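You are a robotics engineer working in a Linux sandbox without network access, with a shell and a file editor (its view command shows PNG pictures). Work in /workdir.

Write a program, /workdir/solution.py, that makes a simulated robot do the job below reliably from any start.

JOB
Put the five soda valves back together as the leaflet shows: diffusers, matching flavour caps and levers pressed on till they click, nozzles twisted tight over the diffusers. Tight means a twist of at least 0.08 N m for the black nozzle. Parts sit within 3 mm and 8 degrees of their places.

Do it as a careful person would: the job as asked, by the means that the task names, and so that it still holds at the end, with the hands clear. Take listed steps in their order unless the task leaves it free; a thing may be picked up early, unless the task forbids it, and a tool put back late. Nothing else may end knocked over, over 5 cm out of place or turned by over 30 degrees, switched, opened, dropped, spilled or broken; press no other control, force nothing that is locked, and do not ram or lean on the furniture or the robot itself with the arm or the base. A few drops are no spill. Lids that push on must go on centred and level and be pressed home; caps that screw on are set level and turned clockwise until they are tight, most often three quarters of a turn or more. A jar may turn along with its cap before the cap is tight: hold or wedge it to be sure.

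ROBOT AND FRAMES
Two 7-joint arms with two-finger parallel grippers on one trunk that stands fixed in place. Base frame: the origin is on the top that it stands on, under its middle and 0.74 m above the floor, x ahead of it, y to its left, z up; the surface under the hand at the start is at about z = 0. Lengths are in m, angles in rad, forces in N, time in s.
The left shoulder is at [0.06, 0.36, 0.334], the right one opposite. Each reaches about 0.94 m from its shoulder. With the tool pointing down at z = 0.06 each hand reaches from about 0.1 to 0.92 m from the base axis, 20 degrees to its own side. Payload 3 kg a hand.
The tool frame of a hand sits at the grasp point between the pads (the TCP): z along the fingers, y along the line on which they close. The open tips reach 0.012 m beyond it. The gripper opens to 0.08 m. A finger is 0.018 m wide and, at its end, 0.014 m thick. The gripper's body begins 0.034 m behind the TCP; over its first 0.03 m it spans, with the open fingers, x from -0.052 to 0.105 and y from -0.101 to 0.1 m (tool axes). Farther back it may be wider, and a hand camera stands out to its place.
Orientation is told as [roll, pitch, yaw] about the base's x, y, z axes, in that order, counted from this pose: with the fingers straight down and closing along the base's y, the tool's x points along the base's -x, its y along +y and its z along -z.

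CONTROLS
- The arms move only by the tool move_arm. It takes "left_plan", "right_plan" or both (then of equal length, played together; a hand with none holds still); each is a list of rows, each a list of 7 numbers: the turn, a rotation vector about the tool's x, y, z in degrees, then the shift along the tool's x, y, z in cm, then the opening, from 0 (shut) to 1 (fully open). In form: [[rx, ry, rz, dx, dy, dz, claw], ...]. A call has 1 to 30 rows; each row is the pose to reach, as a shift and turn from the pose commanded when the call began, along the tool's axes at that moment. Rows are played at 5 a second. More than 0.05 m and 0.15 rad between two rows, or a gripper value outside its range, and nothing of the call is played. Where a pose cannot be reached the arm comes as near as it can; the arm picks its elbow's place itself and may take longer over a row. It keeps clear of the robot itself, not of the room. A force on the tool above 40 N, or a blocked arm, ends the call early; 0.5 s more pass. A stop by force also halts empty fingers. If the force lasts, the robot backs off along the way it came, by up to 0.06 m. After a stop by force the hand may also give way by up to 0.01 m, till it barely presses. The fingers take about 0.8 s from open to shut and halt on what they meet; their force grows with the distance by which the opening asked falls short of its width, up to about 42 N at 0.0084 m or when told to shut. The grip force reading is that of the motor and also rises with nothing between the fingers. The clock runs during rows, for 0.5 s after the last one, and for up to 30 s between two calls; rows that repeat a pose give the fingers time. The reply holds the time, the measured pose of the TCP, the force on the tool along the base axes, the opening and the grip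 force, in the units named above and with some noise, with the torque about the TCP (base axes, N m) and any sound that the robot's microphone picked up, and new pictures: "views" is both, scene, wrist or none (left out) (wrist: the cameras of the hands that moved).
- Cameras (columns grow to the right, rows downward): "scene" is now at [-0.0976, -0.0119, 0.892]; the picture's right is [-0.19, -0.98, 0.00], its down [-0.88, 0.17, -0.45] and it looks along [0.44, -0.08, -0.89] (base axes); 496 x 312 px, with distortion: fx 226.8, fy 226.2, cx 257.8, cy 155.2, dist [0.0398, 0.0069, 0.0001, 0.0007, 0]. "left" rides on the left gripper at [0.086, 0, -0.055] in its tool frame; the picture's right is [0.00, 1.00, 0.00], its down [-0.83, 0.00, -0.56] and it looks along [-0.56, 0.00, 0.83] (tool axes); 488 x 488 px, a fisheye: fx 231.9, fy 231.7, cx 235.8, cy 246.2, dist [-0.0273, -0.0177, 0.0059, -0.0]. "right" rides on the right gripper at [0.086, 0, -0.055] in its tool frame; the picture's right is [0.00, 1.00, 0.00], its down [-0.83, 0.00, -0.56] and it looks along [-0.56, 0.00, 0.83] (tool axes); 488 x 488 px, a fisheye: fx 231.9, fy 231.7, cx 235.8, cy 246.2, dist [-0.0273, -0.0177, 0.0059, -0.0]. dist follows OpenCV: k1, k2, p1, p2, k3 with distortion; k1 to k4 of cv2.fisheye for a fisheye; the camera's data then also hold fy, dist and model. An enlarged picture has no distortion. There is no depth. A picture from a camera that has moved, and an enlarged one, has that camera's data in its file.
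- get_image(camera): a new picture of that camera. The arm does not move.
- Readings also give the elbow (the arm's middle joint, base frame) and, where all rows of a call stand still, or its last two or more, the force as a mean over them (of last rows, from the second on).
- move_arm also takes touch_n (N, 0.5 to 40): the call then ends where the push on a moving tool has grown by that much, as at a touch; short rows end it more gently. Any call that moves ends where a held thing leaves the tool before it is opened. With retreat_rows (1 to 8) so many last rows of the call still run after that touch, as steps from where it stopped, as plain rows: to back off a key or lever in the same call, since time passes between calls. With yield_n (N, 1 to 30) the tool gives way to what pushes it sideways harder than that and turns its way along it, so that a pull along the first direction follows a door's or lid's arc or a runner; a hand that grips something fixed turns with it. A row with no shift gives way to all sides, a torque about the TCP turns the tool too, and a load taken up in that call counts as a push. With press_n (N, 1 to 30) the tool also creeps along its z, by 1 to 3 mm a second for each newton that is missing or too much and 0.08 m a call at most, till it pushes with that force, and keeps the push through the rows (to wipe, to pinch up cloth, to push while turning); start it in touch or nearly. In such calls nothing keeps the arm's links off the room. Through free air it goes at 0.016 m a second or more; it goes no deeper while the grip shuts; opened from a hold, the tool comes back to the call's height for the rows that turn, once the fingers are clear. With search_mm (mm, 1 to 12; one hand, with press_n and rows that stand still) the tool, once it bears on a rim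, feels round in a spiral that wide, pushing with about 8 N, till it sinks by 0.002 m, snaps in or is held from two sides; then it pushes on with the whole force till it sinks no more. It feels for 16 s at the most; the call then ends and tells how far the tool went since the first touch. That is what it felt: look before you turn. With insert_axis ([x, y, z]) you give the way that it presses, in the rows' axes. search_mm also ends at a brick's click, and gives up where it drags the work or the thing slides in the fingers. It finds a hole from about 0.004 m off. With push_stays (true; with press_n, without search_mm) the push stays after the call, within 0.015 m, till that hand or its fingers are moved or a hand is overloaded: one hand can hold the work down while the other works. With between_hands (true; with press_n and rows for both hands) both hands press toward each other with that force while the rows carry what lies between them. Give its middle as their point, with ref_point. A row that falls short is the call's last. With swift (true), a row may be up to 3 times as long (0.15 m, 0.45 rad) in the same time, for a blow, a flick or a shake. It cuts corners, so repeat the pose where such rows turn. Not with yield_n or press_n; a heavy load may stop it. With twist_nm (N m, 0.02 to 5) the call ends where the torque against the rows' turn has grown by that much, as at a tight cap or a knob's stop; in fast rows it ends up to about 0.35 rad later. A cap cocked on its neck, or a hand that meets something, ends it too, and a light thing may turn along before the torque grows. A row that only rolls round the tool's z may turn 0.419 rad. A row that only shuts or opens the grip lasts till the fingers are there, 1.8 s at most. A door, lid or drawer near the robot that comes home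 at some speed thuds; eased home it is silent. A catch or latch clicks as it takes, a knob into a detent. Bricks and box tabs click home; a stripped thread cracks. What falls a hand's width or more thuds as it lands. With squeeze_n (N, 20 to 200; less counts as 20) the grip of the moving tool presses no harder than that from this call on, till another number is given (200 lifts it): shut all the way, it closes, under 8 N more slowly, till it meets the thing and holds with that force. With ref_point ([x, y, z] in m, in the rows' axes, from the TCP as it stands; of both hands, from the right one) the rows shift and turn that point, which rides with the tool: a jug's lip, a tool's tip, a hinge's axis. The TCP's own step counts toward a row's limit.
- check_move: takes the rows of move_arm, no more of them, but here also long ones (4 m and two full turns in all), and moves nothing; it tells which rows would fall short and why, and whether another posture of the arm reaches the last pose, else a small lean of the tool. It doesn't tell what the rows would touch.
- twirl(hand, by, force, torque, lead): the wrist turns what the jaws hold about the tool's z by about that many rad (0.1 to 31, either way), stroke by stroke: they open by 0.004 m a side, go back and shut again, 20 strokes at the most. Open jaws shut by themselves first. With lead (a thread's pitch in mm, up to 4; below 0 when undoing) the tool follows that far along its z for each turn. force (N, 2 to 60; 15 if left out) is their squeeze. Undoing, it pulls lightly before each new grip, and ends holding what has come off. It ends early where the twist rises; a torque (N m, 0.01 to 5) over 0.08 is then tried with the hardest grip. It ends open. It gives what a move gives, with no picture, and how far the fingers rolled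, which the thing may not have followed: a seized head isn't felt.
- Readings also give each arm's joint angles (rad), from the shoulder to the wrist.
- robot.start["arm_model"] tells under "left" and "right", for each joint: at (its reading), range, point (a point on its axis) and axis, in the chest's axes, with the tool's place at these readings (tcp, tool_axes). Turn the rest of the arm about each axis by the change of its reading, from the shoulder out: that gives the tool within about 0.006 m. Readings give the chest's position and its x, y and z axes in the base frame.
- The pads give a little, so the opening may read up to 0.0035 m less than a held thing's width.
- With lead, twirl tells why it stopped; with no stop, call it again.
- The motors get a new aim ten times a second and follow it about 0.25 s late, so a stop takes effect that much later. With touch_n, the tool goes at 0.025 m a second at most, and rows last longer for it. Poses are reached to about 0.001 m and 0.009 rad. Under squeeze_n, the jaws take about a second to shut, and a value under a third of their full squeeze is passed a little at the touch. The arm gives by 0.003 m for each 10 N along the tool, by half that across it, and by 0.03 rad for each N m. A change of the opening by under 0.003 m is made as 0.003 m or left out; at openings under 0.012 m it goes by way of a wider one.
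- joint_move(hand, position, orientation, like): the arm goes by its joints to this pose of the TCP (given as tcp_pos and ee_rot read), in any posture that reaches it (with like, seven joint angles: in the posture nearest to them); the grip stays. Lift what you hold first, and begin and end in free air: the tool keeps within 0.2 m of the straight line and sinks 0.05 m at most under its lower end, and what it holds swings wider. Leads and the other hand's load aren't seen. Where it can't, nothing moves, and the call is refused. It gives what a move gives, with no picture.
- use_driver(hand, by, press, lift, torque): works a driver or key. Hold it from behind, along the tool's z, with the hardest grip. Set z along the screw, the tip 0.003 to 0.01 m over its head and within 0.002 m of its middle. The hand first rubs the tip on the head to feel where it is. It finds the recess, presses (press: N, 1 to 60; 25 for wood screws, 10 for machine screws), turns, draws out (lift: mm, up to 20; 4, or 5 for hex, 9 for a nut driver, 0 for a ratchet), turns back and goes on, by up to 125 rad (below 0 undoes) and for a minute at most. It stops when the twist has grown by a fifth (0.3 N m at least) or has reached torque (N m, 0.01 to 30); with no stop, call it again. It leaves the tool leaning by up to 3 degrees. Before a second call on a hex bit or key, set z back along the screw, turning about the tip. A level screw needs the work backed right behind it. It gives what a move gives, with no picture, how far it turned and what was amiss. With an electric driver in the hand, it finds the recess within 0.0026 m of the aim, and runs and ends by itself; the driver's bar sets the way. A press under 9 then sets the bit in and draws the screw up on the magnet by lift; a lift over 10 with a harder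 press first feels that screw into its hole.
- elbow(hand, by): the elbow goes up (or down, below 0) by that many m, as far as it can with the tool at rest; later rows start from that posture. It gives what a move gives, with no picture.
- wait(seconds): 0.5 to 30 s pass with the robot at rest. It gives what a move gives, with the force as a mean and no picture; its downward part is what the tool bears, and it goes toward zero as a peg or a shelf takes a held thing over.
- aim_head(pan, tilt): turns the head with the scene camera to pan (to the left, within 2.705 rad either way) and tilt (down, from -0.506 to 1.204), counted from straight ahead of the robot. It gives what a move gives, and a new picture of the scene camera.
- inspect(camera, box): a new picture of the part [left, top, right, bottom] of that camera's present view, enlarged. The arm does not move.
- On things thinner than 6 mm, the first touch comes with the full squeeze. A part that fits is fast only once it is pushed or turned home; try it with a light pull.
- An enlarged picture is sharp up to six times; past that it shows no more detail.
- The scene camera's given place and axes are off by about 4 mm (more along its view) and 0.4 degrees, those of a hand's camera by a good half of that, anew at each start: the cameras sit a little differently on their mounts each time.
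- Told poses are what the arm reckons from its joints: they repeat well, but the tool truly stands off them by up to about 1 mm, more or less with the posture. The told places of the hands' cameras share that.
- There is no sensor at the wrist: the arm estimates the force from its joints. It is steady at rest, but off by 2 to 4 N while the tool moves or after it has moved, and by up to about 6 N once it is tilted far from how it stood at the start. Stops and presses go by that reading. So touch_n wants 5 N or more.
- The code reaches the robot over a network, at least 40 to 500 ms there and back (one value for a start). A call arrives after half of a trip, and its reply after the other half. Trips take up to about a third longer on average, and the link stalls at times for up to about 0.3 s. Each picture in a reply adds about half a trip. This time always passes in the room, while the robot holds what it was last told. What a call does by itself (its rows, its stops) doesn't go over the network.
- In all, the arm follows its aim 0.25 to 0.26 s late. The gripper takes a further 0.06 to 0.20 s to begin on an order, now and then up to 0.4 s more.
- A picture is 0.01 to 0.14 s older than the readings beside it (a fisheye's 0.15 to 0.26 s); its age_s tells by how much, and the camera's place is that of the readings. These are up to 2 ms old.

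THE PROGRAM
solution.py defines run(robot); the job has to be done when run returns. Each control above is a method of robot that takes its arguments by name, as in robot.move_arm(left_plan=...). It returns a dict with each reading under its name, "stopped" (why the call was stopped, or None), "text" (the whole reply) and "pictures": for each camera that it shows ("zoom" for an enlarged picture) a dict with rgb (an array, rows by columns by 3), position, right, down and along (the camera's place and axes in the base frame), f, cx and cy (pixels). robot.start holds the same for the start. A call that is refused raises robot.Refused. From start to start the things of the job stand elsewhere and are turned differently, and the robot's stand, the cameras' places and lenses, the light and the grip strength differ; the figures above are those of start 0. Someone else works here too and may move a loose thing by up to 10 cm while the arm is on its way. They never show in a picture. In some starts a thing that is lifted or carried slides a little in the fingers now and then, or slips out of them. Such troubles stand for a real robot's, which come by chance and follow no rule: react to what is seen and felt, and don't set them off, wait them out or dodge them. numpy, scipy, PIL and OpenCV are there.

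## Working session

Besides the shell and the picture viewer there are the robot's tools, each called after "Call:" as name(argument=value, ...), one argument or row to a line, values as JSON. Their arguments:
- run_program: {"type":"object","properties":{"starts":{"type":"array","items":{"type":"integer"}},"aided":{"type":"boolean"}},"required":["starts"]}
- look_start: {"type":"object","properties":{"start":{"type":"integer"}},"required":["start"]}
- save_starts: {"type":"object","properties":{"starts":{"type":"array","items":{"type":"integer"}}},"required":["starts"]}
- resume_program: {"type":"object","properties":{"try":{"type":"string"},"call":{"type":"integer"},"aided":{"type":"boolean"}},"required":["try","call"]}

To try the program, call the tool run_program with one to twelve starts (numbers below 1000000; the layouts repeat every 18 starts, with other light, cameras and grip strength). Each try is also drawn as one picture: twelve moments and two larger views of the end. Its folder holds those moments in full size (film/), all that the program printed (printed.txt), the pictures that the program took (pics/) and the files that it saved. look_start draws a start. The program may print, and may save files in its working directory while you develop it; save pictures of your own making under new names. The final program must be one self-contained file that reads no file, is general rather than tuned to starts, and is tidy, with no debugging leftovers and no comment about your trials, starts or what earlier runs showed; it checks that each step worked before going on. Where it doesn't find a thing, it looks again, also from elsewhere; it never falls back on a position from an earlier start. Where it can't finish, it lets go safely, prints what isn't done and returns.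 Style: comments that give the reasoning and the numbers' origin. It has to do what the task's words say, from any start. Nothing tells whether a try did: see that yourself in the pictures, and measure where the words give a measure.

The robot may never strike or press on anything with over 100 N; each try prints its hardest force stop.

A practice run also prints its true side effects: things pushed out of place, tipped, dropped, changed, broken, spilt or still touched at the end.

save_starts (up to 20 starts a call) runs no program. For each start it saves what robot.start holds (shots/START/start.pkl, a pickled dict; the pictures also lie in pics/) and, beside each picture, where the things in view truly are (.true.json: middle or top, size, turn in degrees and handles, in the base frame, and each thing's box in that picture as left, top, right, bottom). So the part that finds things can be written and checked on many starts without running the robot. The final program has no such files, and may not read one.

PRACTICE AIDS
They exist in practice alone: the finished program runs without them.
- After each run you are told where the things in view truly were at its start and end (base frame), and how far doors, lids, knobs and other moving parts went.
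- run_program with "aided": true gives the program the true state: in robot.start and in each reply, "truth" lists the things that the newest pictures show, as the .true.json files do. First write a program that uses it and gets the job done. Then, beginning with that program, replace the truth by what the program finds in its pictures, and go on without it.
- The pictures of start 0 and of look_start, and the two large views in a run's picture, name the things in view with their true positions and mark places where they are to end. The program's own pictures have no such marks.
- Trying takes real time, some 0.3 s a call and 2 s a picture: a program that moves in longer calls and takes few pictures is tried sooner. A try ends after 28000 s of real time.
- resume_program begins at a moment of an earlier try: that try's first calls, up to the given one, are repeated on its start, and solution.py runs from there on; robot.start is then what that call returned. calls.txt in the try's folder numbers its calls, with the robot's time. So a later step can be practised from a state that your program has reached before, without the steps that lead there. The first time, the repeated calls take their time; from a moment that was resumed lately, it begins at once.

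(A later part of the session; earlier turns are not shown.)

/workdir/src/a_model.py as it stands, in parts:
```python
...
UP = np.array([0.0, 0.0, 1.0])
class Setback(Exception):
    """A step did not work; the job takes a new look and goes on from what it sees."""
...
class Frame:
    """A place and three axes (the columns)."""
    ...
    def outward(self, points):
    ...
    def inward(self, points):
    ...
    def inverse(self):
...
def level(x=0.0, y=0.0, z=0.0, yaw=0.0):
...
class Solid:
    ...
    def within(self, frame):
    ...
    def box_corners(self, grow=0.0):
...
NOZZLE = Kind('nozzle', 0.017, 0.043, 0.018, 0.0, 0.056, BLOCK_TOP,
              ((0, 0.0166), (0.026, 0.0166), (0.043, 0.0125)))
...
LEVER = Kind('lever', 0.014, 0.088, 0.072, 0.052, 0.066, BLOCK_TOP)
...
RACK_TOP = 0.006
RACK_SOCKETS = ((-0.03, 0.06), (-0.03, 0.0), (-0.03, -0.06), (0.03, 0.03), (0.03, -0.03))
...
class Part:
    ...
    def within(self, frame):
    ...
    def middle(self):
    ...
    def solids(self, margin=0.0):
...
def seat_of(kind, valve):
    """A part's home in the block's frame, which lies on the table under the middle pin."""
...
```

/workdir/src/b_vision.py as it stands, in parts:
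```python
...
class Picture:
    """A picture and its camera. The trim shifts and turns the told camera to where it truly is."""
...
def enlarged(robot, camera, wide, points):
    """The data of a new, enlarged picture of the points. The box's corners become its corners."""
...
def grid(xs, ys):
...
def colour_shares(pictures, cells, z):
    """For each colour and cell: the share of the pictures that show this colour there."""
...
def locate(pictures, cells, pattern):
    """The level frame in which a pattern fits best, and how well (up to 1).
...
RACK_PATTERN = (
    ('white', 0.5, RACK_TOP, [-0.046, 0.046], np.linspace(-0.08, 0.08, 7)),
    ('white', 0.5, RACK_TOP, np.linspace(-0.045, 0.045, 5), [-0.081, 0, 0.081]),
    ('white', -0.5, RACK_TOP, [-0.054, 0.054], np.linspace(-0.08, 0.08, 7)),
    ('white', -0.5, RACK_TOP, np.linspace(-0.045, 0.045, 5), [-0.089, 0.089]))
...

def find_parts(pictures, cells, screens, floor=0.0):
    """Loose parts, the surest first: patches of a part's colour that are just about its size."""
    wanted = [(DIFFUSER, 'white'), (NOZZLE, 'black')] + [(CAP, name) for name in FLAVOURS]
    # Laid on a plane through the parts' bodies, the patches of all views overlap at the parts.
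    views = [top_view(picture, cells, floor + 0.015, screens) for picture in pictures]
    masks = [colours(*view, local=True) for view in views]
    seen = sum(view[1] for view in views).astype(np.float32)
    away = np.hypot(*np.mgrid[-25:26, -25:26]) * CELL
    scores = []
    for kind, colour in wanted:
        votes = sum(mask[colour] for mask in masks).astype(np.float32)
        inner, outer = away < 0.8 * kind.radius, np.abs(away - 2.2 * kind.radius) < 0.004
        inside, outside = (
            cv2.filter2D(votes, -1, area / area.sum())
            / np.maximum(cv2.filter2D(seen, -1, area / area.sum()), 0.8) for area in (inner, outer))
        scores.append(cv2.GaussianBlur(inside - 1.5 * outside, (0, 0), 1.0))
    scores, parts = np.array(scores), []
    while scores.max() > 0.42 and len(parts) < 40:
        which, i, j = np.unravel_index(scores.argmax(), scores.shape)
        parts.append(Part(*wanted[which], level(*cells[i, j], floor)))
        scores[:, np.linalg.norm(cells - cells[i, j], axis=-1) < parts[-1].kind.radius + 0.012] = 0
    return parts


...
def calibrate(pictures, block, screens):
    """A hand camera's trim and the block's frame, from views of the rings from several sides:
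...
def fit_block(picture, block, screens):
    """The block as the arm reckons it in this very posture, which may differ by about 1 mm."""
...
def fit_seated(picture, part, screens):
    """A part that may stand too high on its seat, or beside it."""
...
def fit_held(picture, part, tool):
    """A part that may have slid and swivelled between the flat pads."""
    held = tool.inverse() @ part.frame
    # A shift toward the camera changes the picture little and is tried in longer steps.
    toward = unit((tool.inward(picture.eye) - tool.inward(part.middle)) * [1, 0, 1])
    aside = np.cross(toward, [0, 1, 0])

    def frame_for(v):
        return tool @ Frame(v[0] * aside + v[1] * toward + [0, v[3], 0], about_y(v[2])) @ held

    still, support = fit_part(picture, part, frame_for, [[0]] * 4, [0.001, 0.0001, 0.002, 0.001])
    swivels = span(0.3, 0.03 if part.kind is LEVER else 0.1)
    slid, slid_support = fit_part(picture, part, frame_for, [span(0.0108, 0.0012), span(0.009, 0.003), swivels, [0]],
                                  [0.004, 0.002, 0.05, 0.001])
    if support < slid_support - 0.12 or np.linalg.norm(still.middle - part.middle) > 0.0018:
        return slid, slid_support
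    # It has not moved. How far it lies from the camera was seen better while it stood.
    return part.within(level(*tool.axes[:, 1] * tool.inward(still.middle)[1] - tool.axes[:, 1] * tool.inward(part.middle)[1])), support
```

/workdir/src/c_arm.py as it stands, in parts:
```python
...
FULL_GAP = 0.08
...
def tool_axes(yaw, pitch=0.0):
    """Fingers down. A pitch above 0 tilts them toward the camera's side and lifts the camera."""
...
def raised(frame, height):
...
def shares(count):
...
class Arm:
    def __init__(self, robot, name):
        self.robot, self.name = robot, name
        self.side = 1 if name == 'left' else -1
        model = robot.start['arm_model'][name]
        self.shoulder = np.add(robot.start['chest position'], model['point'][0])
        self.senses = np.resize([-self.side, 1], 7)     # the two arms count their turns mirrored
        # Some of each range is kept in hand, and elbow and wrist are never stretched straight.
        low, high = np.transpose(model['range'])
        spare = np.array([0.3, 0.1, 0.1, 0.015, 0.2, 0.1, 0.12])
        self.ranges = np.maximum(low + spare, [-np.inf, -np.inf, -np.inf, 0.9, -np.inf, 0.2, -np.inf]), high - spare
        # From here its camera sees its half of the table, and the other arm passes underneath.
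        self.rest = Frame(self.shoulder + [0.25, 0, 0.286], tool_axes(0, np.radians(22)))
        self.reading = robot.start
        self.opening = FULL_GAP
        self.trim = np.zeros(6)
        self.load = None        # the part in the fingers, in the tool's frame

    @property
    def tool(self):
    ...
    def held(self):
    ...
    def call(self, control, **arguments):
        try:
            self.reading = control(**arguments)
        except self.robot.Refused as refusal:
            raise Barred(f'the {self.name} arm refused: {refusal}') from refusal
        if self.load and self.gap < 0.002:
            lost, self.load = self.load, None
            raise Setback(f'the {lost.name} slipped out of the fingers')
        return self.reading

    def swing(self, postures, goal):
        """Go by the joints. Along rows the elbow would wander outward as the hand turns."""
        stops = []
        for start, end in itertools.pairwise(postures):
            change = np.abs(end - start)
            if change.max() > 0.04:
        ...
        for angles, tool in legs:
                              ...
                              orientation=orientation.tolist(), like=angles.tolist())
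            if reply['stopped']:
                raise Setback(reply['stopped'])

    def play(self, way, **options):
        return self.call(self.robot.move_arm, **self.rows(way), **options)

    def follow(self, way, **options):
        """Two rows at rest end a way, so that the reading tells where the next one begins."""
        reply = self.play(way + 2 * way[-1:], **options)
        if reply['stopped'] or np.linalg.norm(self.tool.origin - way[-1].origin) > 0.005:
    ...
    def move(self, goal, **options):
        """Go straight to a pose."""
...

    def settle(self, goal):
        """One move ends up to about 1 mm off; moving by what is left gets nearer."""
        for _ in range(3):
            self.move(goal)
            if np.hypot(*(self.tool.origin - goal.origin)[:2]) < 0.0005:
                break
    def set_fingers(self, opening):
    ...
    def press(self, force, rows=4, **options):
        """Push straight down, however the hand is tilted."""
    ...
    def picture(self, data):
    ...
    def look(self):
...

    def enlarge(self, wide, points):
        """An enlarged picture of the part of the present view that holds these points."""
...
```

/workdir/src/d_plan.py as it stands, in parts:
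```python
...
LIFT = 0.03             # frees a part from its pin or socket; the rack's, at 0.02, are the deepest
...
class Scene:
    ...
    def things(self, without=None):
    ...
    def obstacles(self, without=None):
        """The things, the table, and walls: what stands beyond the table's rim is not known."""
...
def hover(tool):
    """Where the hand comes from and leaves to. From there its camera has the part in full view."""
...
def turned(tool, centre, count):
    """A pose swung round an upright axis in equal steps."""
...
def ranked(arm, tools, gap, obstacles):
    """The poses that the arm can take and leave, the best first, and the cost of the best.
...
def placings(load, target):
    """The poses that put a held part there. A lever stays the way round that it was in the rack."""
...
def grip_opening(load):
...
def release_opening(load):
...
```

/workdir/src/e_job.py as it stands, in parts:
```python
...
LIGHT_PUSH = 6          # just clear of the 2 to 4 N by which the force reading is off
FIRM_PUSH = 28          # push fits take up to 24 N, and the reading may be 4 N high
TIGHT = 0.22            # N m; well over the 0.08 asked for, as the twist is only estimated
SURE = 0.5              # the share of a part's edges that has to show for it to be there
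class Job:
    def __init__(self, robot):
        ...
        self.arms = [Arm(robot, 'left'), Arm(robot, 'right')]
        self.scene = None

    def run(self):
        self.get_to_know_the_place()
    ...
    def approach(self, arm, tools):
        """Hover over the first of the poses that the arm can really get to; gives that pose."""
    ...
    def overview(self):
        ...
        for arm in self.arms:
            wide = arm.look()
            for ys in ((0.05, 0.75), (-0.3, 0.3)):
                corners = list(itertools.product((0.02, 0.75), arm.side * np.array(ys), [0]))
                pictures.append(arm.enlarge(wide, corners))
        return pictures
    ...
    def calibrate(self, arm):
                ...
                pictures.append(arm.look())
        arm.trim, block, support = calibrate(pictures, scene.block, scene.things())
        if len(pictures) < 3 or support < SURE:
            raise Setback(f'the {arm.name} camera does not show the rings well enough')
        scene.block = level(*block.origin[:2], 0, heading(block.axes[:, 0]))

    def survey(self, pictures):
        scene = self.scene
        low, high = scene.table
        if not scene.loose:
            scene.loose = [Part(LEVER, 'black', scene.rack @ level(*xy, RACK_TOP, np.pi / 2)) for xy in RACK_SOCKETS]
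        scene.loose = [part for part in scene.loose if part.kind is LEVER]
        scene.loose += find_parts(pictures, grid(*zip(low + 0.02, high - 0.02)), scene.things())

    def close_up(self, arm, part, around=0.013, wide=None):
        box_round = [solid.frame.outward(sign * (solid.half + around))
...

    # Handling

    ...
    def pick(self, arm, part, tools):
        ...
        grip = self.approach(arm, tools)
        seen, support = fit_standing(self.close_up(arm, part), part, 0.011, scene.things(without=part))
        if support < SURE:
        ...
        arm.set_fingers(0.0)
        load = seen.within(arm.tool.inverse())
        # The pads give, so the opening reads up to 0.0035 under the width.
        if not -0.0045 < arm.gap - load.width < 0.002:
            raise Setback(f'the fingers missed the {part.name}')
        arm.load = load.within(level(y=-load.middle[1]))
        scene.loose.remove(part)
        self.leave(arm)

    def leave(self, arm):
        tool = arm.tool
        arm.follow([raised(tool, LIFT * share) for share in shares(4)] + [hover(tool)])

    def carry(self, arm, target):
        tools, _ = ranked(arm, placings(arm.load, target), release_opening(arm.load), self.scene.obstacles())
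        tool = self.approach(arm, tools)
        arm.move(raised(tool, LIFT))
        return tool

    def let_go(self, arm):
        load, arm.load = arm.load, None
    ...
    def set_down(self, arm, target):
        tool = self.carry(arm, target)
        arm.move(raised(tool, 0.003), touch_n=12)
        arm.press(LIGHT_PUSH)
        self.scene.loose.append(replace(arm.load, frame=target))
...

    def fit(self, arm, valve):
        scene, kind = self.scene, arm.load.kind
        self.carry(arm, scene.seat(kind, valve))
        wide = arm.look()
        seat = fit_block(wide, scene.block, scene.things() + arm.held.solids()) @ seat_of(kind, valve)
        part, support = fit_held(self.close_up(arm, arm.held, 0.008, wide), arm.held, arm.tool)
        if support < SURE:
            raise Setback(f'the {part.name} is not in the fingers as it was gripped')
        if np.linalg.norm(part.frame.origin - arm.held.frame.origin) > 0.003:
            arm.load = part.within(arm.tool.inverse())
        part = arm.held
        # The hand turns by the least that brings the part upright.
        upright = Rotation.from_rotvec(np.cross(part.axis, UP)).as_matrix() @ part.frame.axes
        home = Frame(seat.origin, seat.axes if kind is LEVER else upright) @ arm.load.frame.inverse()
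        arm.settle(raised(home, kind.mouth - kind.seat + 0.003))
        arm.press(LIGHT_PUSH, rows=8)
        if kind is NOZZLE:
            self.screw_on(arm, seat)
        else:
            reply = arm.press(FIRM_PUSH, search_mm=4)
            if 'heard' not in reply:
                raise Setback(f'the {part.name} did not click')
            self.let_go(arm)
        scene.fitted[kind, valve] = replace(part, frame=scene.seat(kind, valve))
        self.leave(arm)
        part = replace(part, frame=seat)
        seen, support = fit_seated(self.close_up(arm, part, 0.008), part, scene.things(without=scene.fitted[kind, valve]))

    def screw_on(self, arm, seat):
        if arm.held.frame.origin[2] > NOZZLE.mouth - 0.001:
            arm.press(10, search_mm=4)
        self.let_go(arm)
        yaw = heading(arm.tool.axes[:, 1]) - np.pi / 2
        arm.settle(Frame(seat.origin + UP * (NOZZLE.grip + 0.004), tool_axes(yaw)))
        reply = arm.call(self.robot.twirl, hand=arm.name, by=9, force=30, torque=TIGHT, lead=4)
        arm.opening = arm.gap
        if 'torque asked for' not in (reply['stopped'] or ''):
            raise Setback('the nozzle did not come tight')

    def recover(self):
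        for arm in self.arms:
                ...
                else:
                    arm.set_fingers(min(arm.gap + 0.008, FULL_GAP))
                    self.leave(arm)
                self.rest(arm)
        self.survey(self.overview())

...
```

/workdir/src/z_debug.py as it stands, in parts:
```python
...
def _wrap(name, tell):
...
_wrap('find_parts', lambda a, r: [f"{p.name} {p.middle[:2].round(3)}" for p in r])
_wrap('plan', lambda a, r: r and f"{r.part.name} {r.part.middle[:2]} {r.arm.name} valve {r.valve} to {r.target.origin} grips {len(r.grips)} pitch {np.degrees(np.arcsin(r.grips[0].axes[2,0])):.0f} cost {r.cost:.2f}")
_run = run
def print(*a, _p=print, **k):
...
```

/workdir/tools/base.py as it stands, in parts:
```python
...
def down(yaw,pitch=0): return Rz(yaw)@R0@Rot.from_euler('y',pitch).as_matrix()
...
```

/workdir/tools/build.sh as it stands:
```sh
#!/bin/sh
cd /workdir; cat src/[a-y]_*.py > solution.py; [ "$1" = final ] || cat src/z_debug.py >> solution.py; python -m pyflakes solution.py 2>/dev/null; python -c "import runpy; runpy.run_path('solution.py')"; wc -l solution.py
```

```bash
cd /workdir && python - <<'E'
p='/workdir/src/b_vision.py'; s=open(p).read()
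s=s.replace("slid_support - 0.12","slid_support - 0.3")
s=s.replace('''def find_parts(''','''def find_levers(pictures, rack):
    """The levers that stand in the rack: where a paddle would be, the pictures are black."""
    cells = grid(*zip(rack.origin[:2] - 0.2, rack.origin[:2] + 0.2))
    black = colour_shares(pictures, cells, RACK_TOP + LEVER.grip)['black']
    levers = [Part(LEVER, 'black', rack @ level(*xy, RACK_TOP, np.pi / 2)) for xy in RACK_SOCKETS]
    return [lever for lever in levers
            if black[np.linalg.norm(cells - lever.middle[:2], axis=-1) < 0.008].mean() > 0.25]


def find_parts(''')
open(p,'w').write(s)

p='/workdir/src/c_arm.py'; s=open(p).read()
s=s.replace('''        if self.load and self.gap < 0.002:''','''        self.clicks += any(sound in str(self.reading.get('heard')) for sound in ('snap', 'click'))
        if self.load and self.gap < 0.002:''').replace("        self.trim = np.zeros(6)\n","        self.trim = np.zeros(6)\n        self.clicks = 0\n        self.first_tool = self.tool\n")
s=s.replace('''            if reply['stopped']:
                raise Setback(reply['stopped'])

    def play''','''            if reply['stopped']:
                raise Setback(reply['stopped'])
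        # The arm follows 0.25 s late, and a picture is as much older than its readings.
        self.call(self.robot.wait, seconds=0.5)

    def play''')
a=s.index('    def enlarge(')
s=s[:a]+'''    def enlarge(self, points):
        """The camera rides on the hand, so its very first view serves to aim an enlarged one."""
        wide = Picture(self.robot.start['pictures'][self.name])
        points = self.first_tool.outward(self.tool.inward(points))
        return self.picture(enlarged(self.robot, self.name, wide, points))

    def close_up(self, part, around):
        return self.enlarge(np.vstack([solid.box_corners(around) for solid in part.solids()]))
'''
s=s.replace('''        """Two rows at rest end a way, so that the reading tells where the next one begins."""
        reply = self.play(way + 2 * way[-1:], **options)''','''        """A row at rest ends a way, so that the reading tells where the next one begins."""
        reply = self.play(way + way[-1:], **options)''')
open(p,'w').write(s)

p='/workdir/src/e_job.py'; s=open(p).read()
s=s.replace('''            wide = arm.look()
            for ys in ((0.05''','''            for ys in ((0.05''').replace("arm.enlarge(wide, corners)","arm.enlarge(corners)")
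s=s.replace('''        arm.trim, block, support = calibrate(pictures, scene.block, scene.things())
''','''        arm.trim, block, support = calibrate(pictures, scene.block, scene.things())
        self.blocks[arm] = block
''').replace("        self.scene = None\n","        self.scene = None\n        self.blocks = {}        # the block's frame as each arm reckons it\n")
a=s.index('    def survey('); b=s.index('    # Handling')
s=s[:a]+'''    def survey(self, pictures):
        scene = self.scene
        low, high = scene.table
        cells = grid(*zip(low + 0.02, high - 0.02))
        scene.rack = locate(pictures, cells, RACK_PATTERN)[0]
        scene.loose = find_levers(pictures, scene.rack)
        scene.loose += find_parts(pictures, cells, scene.things())

'''+s[b:]
s=s.replace("self.close_up(arm, part), part, 0.011","arm.close_up(part, 0.013), part, 0.011")
s=s.replace('''        load = seen.within(arm.tool.inverse())
''','''        # The pads centre the part and turn it square to them; along them it stays where it is.
        load = seen.within(level(*arm.tool.inward(grip.origin) * [1, 0, 1]) @ grip.inverse())
''').replace("arm.load = load.within(level(y=-load.middle[1]))","arm.load = load")
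s=s.replace("for share in shares(4)] + [hover(tool)]","for share in (0.2, 0.55, 1)] + [hover(tool)]")
a=s.index('    def carry('); b=s.index('    def let_go')
s=s[:a]+'''    def carry(self, arm, target):
        tools, _ = ranked(arm, placings(arm.load, target), release_opening(arm.load), self.scene.obstacles())
        return self.approach(arm, tools)

'''+s[b:]
s=s.replace('''        tool = self.carry(arm, target)
''','''        tool = self.carry(arm, target)
        arm.move(raised(tool, LIFT))
''')
a=s.index('    def fit('); b=s.index('    def recover')
s=s[:a]+'''    def fit(self, arm, valve):
        scene, load, clicks = self.scene, arm.load, arm.clicks
        self.carry(arm, scene.seat(load.kind, valve))
        seat = self.put_on(arm, valve)
        for force in () if load.kind is NOZZLE else (16, FIRM_PUSH):
            arm.press(force)
            if arm.clicks > clicks:
                break
        scene.fitted[load.kind, valve] = replace(load, frame=seat)
        self.let_go(arm)
        self.leave(arm)
        self.secure(arm, load.kind, valve, fast=arm.clicks > clicks)

    def put_on(self, arm, valve):
        """Lower the held part into the mouth of its seat; gives the seat as the arm sees it."""
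        kind = arm.load.kind
        for search in (4, 6, 9):
            seat = fit_block(arm.look(), self.blocks[arm], self.scene.things() + arm.held.solids()) @ seat_of(kind, valve)
            part, support = fit_held(arm.close_up(arm.held, 0.008), arm.held, arm.tool)
            arm.load = part.within(arm.tool.inverse())
            # The hand turns by the least that brings the part upright.
            upright = Rotation.from_rotvec(np.cross(part.axis, UP)).as_matrix() @ part.frame.axes
            home = Frame(seat.origin, seat.axes if kind is LEVER else upright) @ arm.load.frame.inverse()
            arm.move(raised(home, LIFT + 0.003), touch_n=12)
            arm.settle(raised(home, kind.mouth - kind.seat + 0.003), touch_n=12)
            arm.press(LIGHT_PUSH, rows=10)
            if arm.held.frame.origin[2] > kind.mouth - 0.002:
                arm.press(10, search_mm=search)
            if arm.held.frame.origin[2] < kind.mouth - 0.0015:
                if arm.held.frame.origin[2] > kind.seat + 0.004:
                    arm.press(LIGHT_PUSH + 2, rows=8)
                return seat
            self.leave(arm)
        raise Setback(f'the {arm.load.name} does not go on')

    def secure(self, arm, kind, valve, fast):
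        """Look at a part on its seat, and twist or push it till it is fast and right down."""
        scene = self.scene
        part = scene.fitted[kind, valve]
        for _ in range(4):
            seen, support = fit_seated(arm.close_up(part, 0.01), part, scene.things(without=part))
            if support < SURE:
                del scene.fitted[kind, valve]
                raise Setback(f'the {part.name} is not on its seat')
            if fast and seen.bottom - part.bottom < 0.003:
                return
            fast = self.tighten(arm, part) if kind is NOZZLE else self.push_home(arm, seen, part)
            self.leave(arm)
        print(f'The {part.name} on the {scene.flavours[valve]} valve may not be fast.')

    def tighten(self, arm, nozzle):
        point = nozzle.frame.outward(UP * (NOZZLE.grip + 0.004))
        arm.set_fingers(grip_opening(nozzle))
        tools, _ = ranked(arm, turned(Frame(point, tool_axes(0)), point, 12), arm.opening, self.scene.obstacles(nozzle))
        grip = self.approach(arm, tools)
        arm.settle(grip, touch_n=12)
        reply = arm.call(self.robot.twirl, hand=arm.name, by=9, force=30, torque=TIGHT, lead=4)
        arm.set_fingers(grip_opening(nozzle))
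        return 'torque asked for' in (reply['stopped'] or '')

    def push_home(self, arm, seen, part):
        """Push on its top with the tips of the shut fingers."""
        clicks, point = arm.clicks, seen.frame.outward(UP * (seen.kind.height + 0.014))
        arm.set_fingers(0.0)
        tools, _ = ranked(arm, turned(Frame(point, tool_axes(0)), point, 4), 0.0, self.scene.obstacles(part))
        arm.move(self.approach(arm, tools), touch_n=12)
        for force in (LIGHT_PUSH, 16, FIRM_PUSH):
            arm.press(force)
        return arm.clicks > clicks

'''+s[b:]
s=s.replace('''                    arm.set_fingers(min(arm.gap + 0.008, FULL_GAP))
                    self.leave(arm)
''','''                    arm.set_fingers(min(arm.gap + 0.008, FULL_GAP))
                    with suppress(Setback):
                        self.leave(arm)
''').replace('''                    self.leave(arm)
                    self.set_down''','''                    with suppress(Setback):
                        self.leave(arm)
                    self.set_down''')
s=s.replace('''        tool = arm.tool
        arm.follow([raised(tool, LIFT * share) for share in (0.2, 0.55, 1)] + [hover(tool)])''','''        way = [raised(arm.tool, LIFT * share) for share in (0.2, 0.55, 1)] + [hover(arm.tool)]
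        arm.follow(way)''')
open(p,'w').write(s)
p='/workdir/src/c_arm.py'; s=open(p).read()
s=s.replace("def settle(self, goal):","def settle(self, goal, **options):").replace("            self.move(goal)\n","            self.move(goal, **options)\n")
open(p,'w').write(s)
p='/workdir/src/z_debug.py'; s=open(p).read()
s=s.replace("_wrap('plan'","_wrap('find_levers', lambda a, r: [p.middle[:2].round(3) for p in r])\n_wrap('plan'")
open(p,'w').write(s)
E
tools/build.sh
```

```text
1452 solution.py
```

Call:
run_program(
  starts=[1,3,11,13,15,17],
  aided=true,
)

```text
start 1: the program ran to its end; ended at 270 s after 192 calls; force stops 0; side effects: none; picture: runs/015_start1/film.png
truly, at the start (base frame, m): white diffuser middle [0.568, 0.264, 0.011], turned 174.0 degrees; white diffuser middle [0.5, -0.109, 0.011], turned 43.0 degrees; white diffuser middle [0.558, 0.136, 0.011], turned 57.0 degrees; white diffuser middle [0.278, -0.017, 0.011], turned 146.0 degrees; black nozzle middle [0.507, 0.206, 0.022], turned 32.0 degrees; black nozzle middle [0.274, 0.314, 0.022], turned -63.0 degrees; black nozzle middle [0.392, 0.092, 0.022], turned 75.0 degrees; black nozzle middle [0.609, 0.331, 0.022], turned -108.0 degrees; black nozzle middle [0.137, -0.05, 0.022], turned 38.0 degrees; brown flavour cap middle [0.495, -0.171, 0.009], turned 146.0 degrees; orange flavour cap middle [0.327, -0.453, 0.009], turned -121.0 degrees; blue flavour cap middle [0.271, -0.452, 0.009], turned 57.0 degrees; green flavour cap middle [0.14, -0.149, 0.009], turned -121.0 degrees; red flavour cap middle [0.249, -0.174, 0.009], turned -78.0 degrees; cup lever middle [0.425, -0.405, 0.05], turned -90.0 degrees; cup lever middle [0.425, -0.465, 0.05], turned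 -90.0 degrees
truly, at the end (base frame, m): white diffuser middle [0.365, -0.266, 0.067], turned 161.0 degrees; white diffuser middle [0.365, 0.006, 0.067], turned -91.0 degrees; white diffuser middle [0.5, -0.109, 0.011], turned 43.0 degrees; white diffuser middle [0.365, -0.13, 0.067], turned -32.0 degrees; white diffuser middle [0.365, -0.198, 0.067], turned -33.0 degrees; black nozzle middle [0.507, 0.206, 0.022], turned 32.0 degrees; black nozzle middle [0.274, 0.314, 0.022], turned -63.0 degrees; black nozzle middle [0.392, 0.092, 0.022], turned 75.0 degrees; black nozzle middle [0.609, 0.331, 0.022], turned -108.0 degrees; black nozzle middle [0.137, -0.05, 0.022], turned 38.0 degrees; brown flavour cap middle [0.495, -0.171, 0.009], turned 146.0 degrees; orange flavour cap middle [0.327, -0.453, 0.009], turned -121.0 degrees; blue flavour cap middle [0.271, -0.452, 0.009], turned 57.0 degrees; green flavour cap middle [0.14, -0.149, 0.009], turned -121.0 degrees; red flavour cap middle [0.249, -0.174, 0.009], turned -78.0 degrees; cup lever middle [0.425, -0.405, 0.05], turned -90.0 degrees
Looking again: the left arm fell short
Looking again: the left arm fell short
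Looking again: no diffuser is in view and in reach
Not finished: no diffuser is in view and in reach
calls 192 clock 268.3 real 244

start 3: the program ran to its end; ended at 344 s after 216 calls; force stops 0; side effects: none; picture: runs/015_start3/film.png
truly, at the start (base frame, m): white diffuser middle [0.442, 0.333, 0.011], turned 175.0 degrees; white diffuser middle [0.241, 0.093, 0.011], turned 118.0 degrees; white diffuser middle [0.235, 0.246, 0.011], turned 46.0 degrees; black nozzle middle [0.314, 0.224, 0.022], turned -159.0 degrees; black nozzle middle [0.401, 0.194, 0.022], turned 144.0 degrees; black nozzle middle [0.448, 0.282, 0.022], turned -2.0 degrees; black nozzle middle [0.472, -0.024, 0.022], turned -30.0 degrees; black nozzle middle [0.221, 0.386, 0.022], turned -161.0 degrees; brown flavour cap middle [0.653, -0.269, 0.009], turned -95.0 degrees; orange flavour cap middle [0.328, -0.313, 0.009], turned -18.0 degrees; blue flavour cap middle [0.521, -0.263, 0.009], turned 27.0 degrees; green flavour cap middle [0.383, -0.402, 0.009], turned -33.0 degrees; red flavour cap middle [0.313, -0.242, 0.009], turned 56.0 degrees; cup lever middle [0.425, -0.305, 0.05], turned -90.0 degrees; cup lever middle [0.425, -0.365, 0.05], turned -90.0 degrees; cup lever middle [0.425, -0.425, 0.05], turned -90.0 degrees
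truly, at the end (base frame, m): white diffuser middle [0.365, -0.03, 0.067], turned -161.0 degrees; white diffuser middle [0.365, -0.166, 0.067], turned 84.0 degrees; white diffuser middle [0.365, 0.038, 0.067], turned 117.0 degrees; white diffuser middle [0.365, 0.106, 0.067], turned 44.0 degrees; white diffuser middle [0.365, -0.098, 0.067], turned 46.0 degrees; black nozzle middle [0.314, 0.224, 0.022], turned -159.0 degrees; black nozzle middle [0.401, 0.194, 0.022], turned 144.0 degrees; black nozzle middle [0.448, 0.282, 0.022], turned -2.0 degrees; black nozzle middle [0.472, -0.024, 0.022], turned -30.0 degrees; black nozzle middle [0.221, 0.386, 0.022], turned -161.0 degrees; brown flavour cap middle [0.653, -0.269, 0.009], turned -95.0 degrees; orange flavour cap middle [0.328, -0.313, 0.009], turned -18.0 degrees; blue flavour cap middle [0.521, -0.263, 0.009], turned 27.0 degrees; green flavour cap middle [0.383, -0.402, 0.009], turned -33.0 degrees; red flavour cap middle [0.313, -0.242, 0.009], turned 56.0 degrees; cup lever middle [0.425, -0.305, 0.05], turned -90.0 degrees
Looking again: the right arm fell short
Looking again: the right arm fell short
Looking again: the left arm fell short
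Not finished: the left arm fell short
calls 216 clock 344.0 real 258

start 11: the program ran to its end; ended at 166 s after 167 calls; force stops 0; side effects: none; picture: runs/015_start11/film.png
truly, at the start (base frame, m): white diffuser middle [0.385, 0.278, 0.011], turned 155.0 degrees; white diffuser middle [0.259, 0.275, 0.011], turned 110.0 degrees; white diffuser middle [0.303, 0.547, 0.011], turned 126.0 degrees; white diffuser middle [0.21, 0.281, 0.011], turned -116.0 degrees; white diffuser middle [0.506, 0.113, 0.011], turned -95.0 degrees; black nozzle middle [0.408, 0.37, 0.022], turned 156.0 degrees; black nozzle middle [0.23, 0.427, 0.022], turned -78.0 degrees; black nozzle middle [0.565, 0.465, 0.022], turned -160.0 degrees; black nozzle middle [0.48, 0.282, 0.022], turned 88.0 degrees; black nozzle middle [0.504, 0.027, 0.022], turned 137.0 degrees; brown flavour cap middle [0.498, -0.083, 0.009], turned -147.0 degrees; orange flavour cap middle [0.116, -0.179, 0.009], turned -9.0 degrees; blue flavour cap middle [0.369, -0.148, 0.009], turned -98.0 degrees; green flavour cap middle [0.24, -0.095, 0.009], turned 54.0 degrees; red flavour cap middle [0.541, -0.256, 0.009], turned 112.0 degrees; cup lever middle [0.425, -0.205, 0.05], turned -90.0 degrees
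truly, at the end (base frame, m): white diffuser middle [0.385, 0.278, 0.011], turned 155.0 degrees; white diffuser middle [0.365, 0.206, 0.067], turned 110.0 degrees; white diffuser middle [0.303, 0.547, 0.011], turned 126.0 degrees; white diffuser middle [0.21, 0.281, 0.011], turned -116.0 degrees; white diffuser middle [0.506, 0.113, 0.011], turned -95.0 degrees; black nozzle middle [0.408, 0.37, 0.022], turned 156.0 degrees; black nozzle middle [0.23, 0.427, 0.022], turned -78.0 degrees; black nozzle middle [0.565, 0.465, 0.022], turned -160.0 degrees; black nozzle middle [0.48, 0.282, 0.022], turned 88.0 degrees; black nozzle middle [0.504, 0.027, 0.022], turned 137.0 degrees; brown flavour cap middle [0.498, -0.083, 0.009], turned -147.0 degrees; orange flavour cap middle [0.116, -0.179, 0.009], turned -9.0 degrees; blue flavour cap middle [0.369, -0.148, 0.009], turned -98.0 degrees; green flavour cap middle [0.24, -0.095, 0.009], turned 54.0 degrees; red flavour cap middle [0.541, -0.256, 0.009], turned 112.0 degrees; cup lever middle [0.425, -0.205, 0.05], turned -90.0 degrees
Looking again: the right arm fell short
Looking again: the right arm does not get there
Looking again: the right arm does not get there
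Not finished: the right arm does not get there
calls 143 clock 165.4 real 145

start 13: the program ran to its end; ended at 220 s after 168 calls; force stops 0; side effects: none; picture: runs/015_start13/film.png
truly, at the start (base frame, m): white diffuser middle [0.322, 0.353, 0.011], turned 62.0 degrees; white diffuser middle [0.535, 0.291, 0.011], turned 20.0 degrees; white diffuser middle [0.29, 0.413, 0.011], turned 58.0 degrees; white diffuser middle [0.444, 0.52, 0.011], turned 137.0 degrees; white diffuser middle [0.256, 0.32, 0.011], turned 139.0 degrees; black nozzle middle [0.46, 0.215, 0.022], turned 0.0 degrees; black nozzle middle [0.591, 0.494, 0.022], turned -114.0 degrees; black nozzle middle [0.466, 0.097, 0.022], turned 146.0 degrees; black nozzle middle [0.376, 0.431, 0.022], turned 153.0 degrees; brown flavour cap middle [0.629, -0.224, 0.009], turned 16.0 degrees; orange flavour cap middle [0.158, -0.276, 0.009], turned 29.0 degrees; blue flavour cap middle [0.352, -0.274, 0.009], turned 138.0 degrees; green flavour cap middle [0.231, -0.406, 0.009], turned 82.0 degrees; red flavour cap middle [0.145, -0.022, 0.009], turned -144.0 degrees; cup lever middle [0.425, -0.205, 0.05], turned -90.0 degrees; cup lever middle [0.425, -0.265, 0.05], turned -90.0 degrees
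truly, at the end (base frame, m): white diffuser middle [0.365, 0.206, 0.067], turned 3.0 degrees; white diffuser middle [0.535, 0.291, 0.011], turned 20.0 degrees; white diffuser middle [0.29, 0.413, 0.011], turned 58.0 degrees; white diffuser middle [0.444, 0.52, 0.011], turned 137.0 degrees; white diffuser middle [0.256, 0.32, 0.011], turned 139.0 degrees; black nozzle middle [0.46, 0.215, 0.022], turned 0.0 degrees; black nozzle middle [0.591, 0.494, 0.022], turned -114.0 degrees; black nozzle middle [0.204, 0.489, 0.022], turned -122.0 degrees; black nozzle middle [0.466, 0.097, 0.022], turned 146.0 degrees; black nozzle middle [0.376, 0.431, 0.022], turned 153.0 degrees; brown flavour cap middle [0.629, -0.224, 0.009], turned 16.0 degrees; orange flavour cap middle [0.158, -0.276, 0.009], turned 29.0 degrees; blue flavour cap middle [0.352, -0.274, 0.009], turned 138.0 degrees; green flavour cap middle [0.231, -0.406, 0.009], turned 82.0 degrees; red flavour cap middle [0.145, -0.022, 0.009], turned -144.0 degrees; cup lever middle [0.425, -0.205, 0.05], turned -90.0 degrees
Looking again: the right arm fell short
Looking again: the right arm does not get there
Looking again: the right arm does not get there
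Not finished: the right arm does not get there
calls 138 clock 215.4 real 179

start 15: the program ran to its end; ended at 234 s after 193 calls; force stops 0; side effects: none; picture: runs/015_start15/film.png
truly, at the start (base frame, m): white diffuser middle [0.322, 0.294, 0.011], turned -69.0 degrees; white diffuser middle [0.52, 0.079, 0.011], turned -146.0 degrees; white diffuser middle [0.184, 0.38, 0.011], turned 42.0 degrees; white diffuser middle [0.411, 0.435, 0.011], turned -112.0 degrees; white diffuser middle [0.179, 0.045, 0.011], turned 152.0 degrees; black nozzle middle [0.136, 0.158, 0.022], turned 25.0 degrees; black nozzle middle [0.575, 0.292, 0.022], turned 20.0 degrees; black nozzle middle [0.233, 0.227, 0.022], turned -8.0 degrees; black nozzle middle [0.488, 0.189, 0.022], turned 125.0 degrees; black nozzle middle [0.486, 0.291, 0.022], turned 16.0 degrees; brown flavour cap middle [0.49, -0.202, 0.009], turned -12.0 degrees; orange flavour cap middle [0.494, 0.015, 0.009], turned -152.0 degrees; blue flavour cap middle [0.562, -0.414, 0.009], turned 117.0 degrees; green flavour cap middle [0.499, -0.463, 0.009], turned -129.0 degrees; red flavour cap middle [0.3, -0.3, 0.009], turned -126.0 degrees; cup lever middle [0.425, -0.305, 0.05], turned -90.0 degrees
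truly, at the end (base frame, m): white diffuser middle [0.365, 0.106, 0.067], turned -69.0 degrees; white diffuser middle [0.365, -0.166, 0.067], turned -130.0 degrees; white diffuser middle [0.184, 0.38, 0.011], turned 42.0 degrees; white diffuser middle [0.365, -0.03, 0.067], turned -112.0 degrees; white diffuser middle [0.365, -0.098, 0.067], turned 166.0 degrees; black nozzle middle [0.136, 0.158, 0.022], turned 25.0 degrees; black nozzle middle [0.575, 0.292, 0.022], turned 20.0 degrees; black nozzle middle [0.233, 0.227, 0.022], turned -8.0 degrees; black nozzle middle [0.488, 0.189, 0.022], turned 125.0 degrees; black nozzle middle [0.486, 0.291, 0.022], turned 16.0 degrees; brown flavour cap middle [0.49, -0.202, 0.009], turned -12.0 degrees; orange flavour cap middle [0.494, 0.015, 0.009], turned -152.0 degrees; blue flavour cap middle [0.562, -0.414, 0.009], turned 117.0 degrees; green flavour cap middle [0.499, -0.463, 0.009], turned -129.0 degrees; red flavour cap middle [0.3, -0.3, 0.009], turned -126.0 degrees; cup lever middle [0.425, -0.305, 0.05], turned -90.0 degrees
Looking again: the left arm fell short
Looking again: the right arm fell short
Looking again: the left arm fell short
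Not finished: the left arm fell short
calls 193 clock 233.8 real 209

start 17: the program ran to its end; ended at 234 s after 193 calls; force stops 0; side effects: none; picture: runs/015_start17/film.png
truly, at the start (base frame, m): white diffuser middle [0.531, 0.439, 0.011], turned -53.0 degrees; white diffuser middle [0.473, 0.197, 0.011], turned 98.0 degrees; white diffuser middle [0.349, 0.411, 0.011], turned 148.0 degrees; white diffuser middle [0.208, 0.026, 0.011], turned -41.0 degrees; white diffuser middle [0.472, 0.326, 0.011], turned -103.0 degrees; black nozzle middle [0.271, 0.425, 0.022], turned -60.0 degrees; black nozzle middle [0.44, 0.139, 0.022], turned -100.0 degrees; black nozzle middle [0.266, 0.311, 0.022], turned 176.0 degrees; black nozzle middle [0.389, 0.348, 0.022], turned -170.0 degrees; black nozzle middle [0.375, 0.288, 0.022], turned 57.0 degrees; brown flavour cap middle [0.087, -0.058, 0.009], turned 143.0 degrees; orange flavour cap middle [0.379, -0.482, 0.009], turned 146.0 degrees; blue flavour cap middle [0.194, -0.06, 0.009], turned -165.0 degrees; green flavour cap middle [0.282, -0.416, 0.009], turned 177.0 degrees; red flavour cap middle [0.05, -0.213, 0.009], turned 3.0 degrees; cup lever middle [0.375, -0.255, 0.05], turned -90.0 degrees
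truly, at the end (base frame, m): white diffuser middle [0.315, -0.116, 0.067], turned -56.0 degrees; white diffuser middle [0.315, 0.156, 0.067], turned 100.0 degrees; white diffuser middle [0.315, -0.048, 0.067], turned 89.0 degrees; white diffuser middle [0.208, 0.026, 0.011], turned -41.0 degrees; white diffuser middle [0.315, 0.02, 0.067], turned -87.0 degrees; black nozzle middle [0.271, 0.425, 0.022], turned -60.0 degrees; black nozzle middle [0.44, 0.139, 0.022], turned -100.0 degrees; black nozzle middle [0.266, 0.311, 0.022], turned 176.0 degrees; black nozzle middle [0.389, 0.348, 0.022], turned -170.0 degrees; black nozzle middle [0.375, 0.288, 0.022], turned 57.0 degrees; brown flavour cap middle [0.087, -0.058, 0.009], turned 143.0 degrees; orange flavour cap middle [0.379, -0.482, 0.009], turned 146.0 degrees; blue flavour cap middle [0.194, -0.06, 0.009], turned -165.0 degrees; green flavour cap middle [0.282, -0.416, 0.009], turned 177.0 degrees; red flavour cap middle [0.05, -0.213, 0.009], turned 3.0 degrees; cup lever middle [0.375, -0.255, 0.05], turned -90.0 degrees
Looking again: the left arm fell short
Looking again: the right arm fell short
Looking again: the left arm fell short
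Not finished: the left arm fell short
calls 193 clock 233.5 real 217
```

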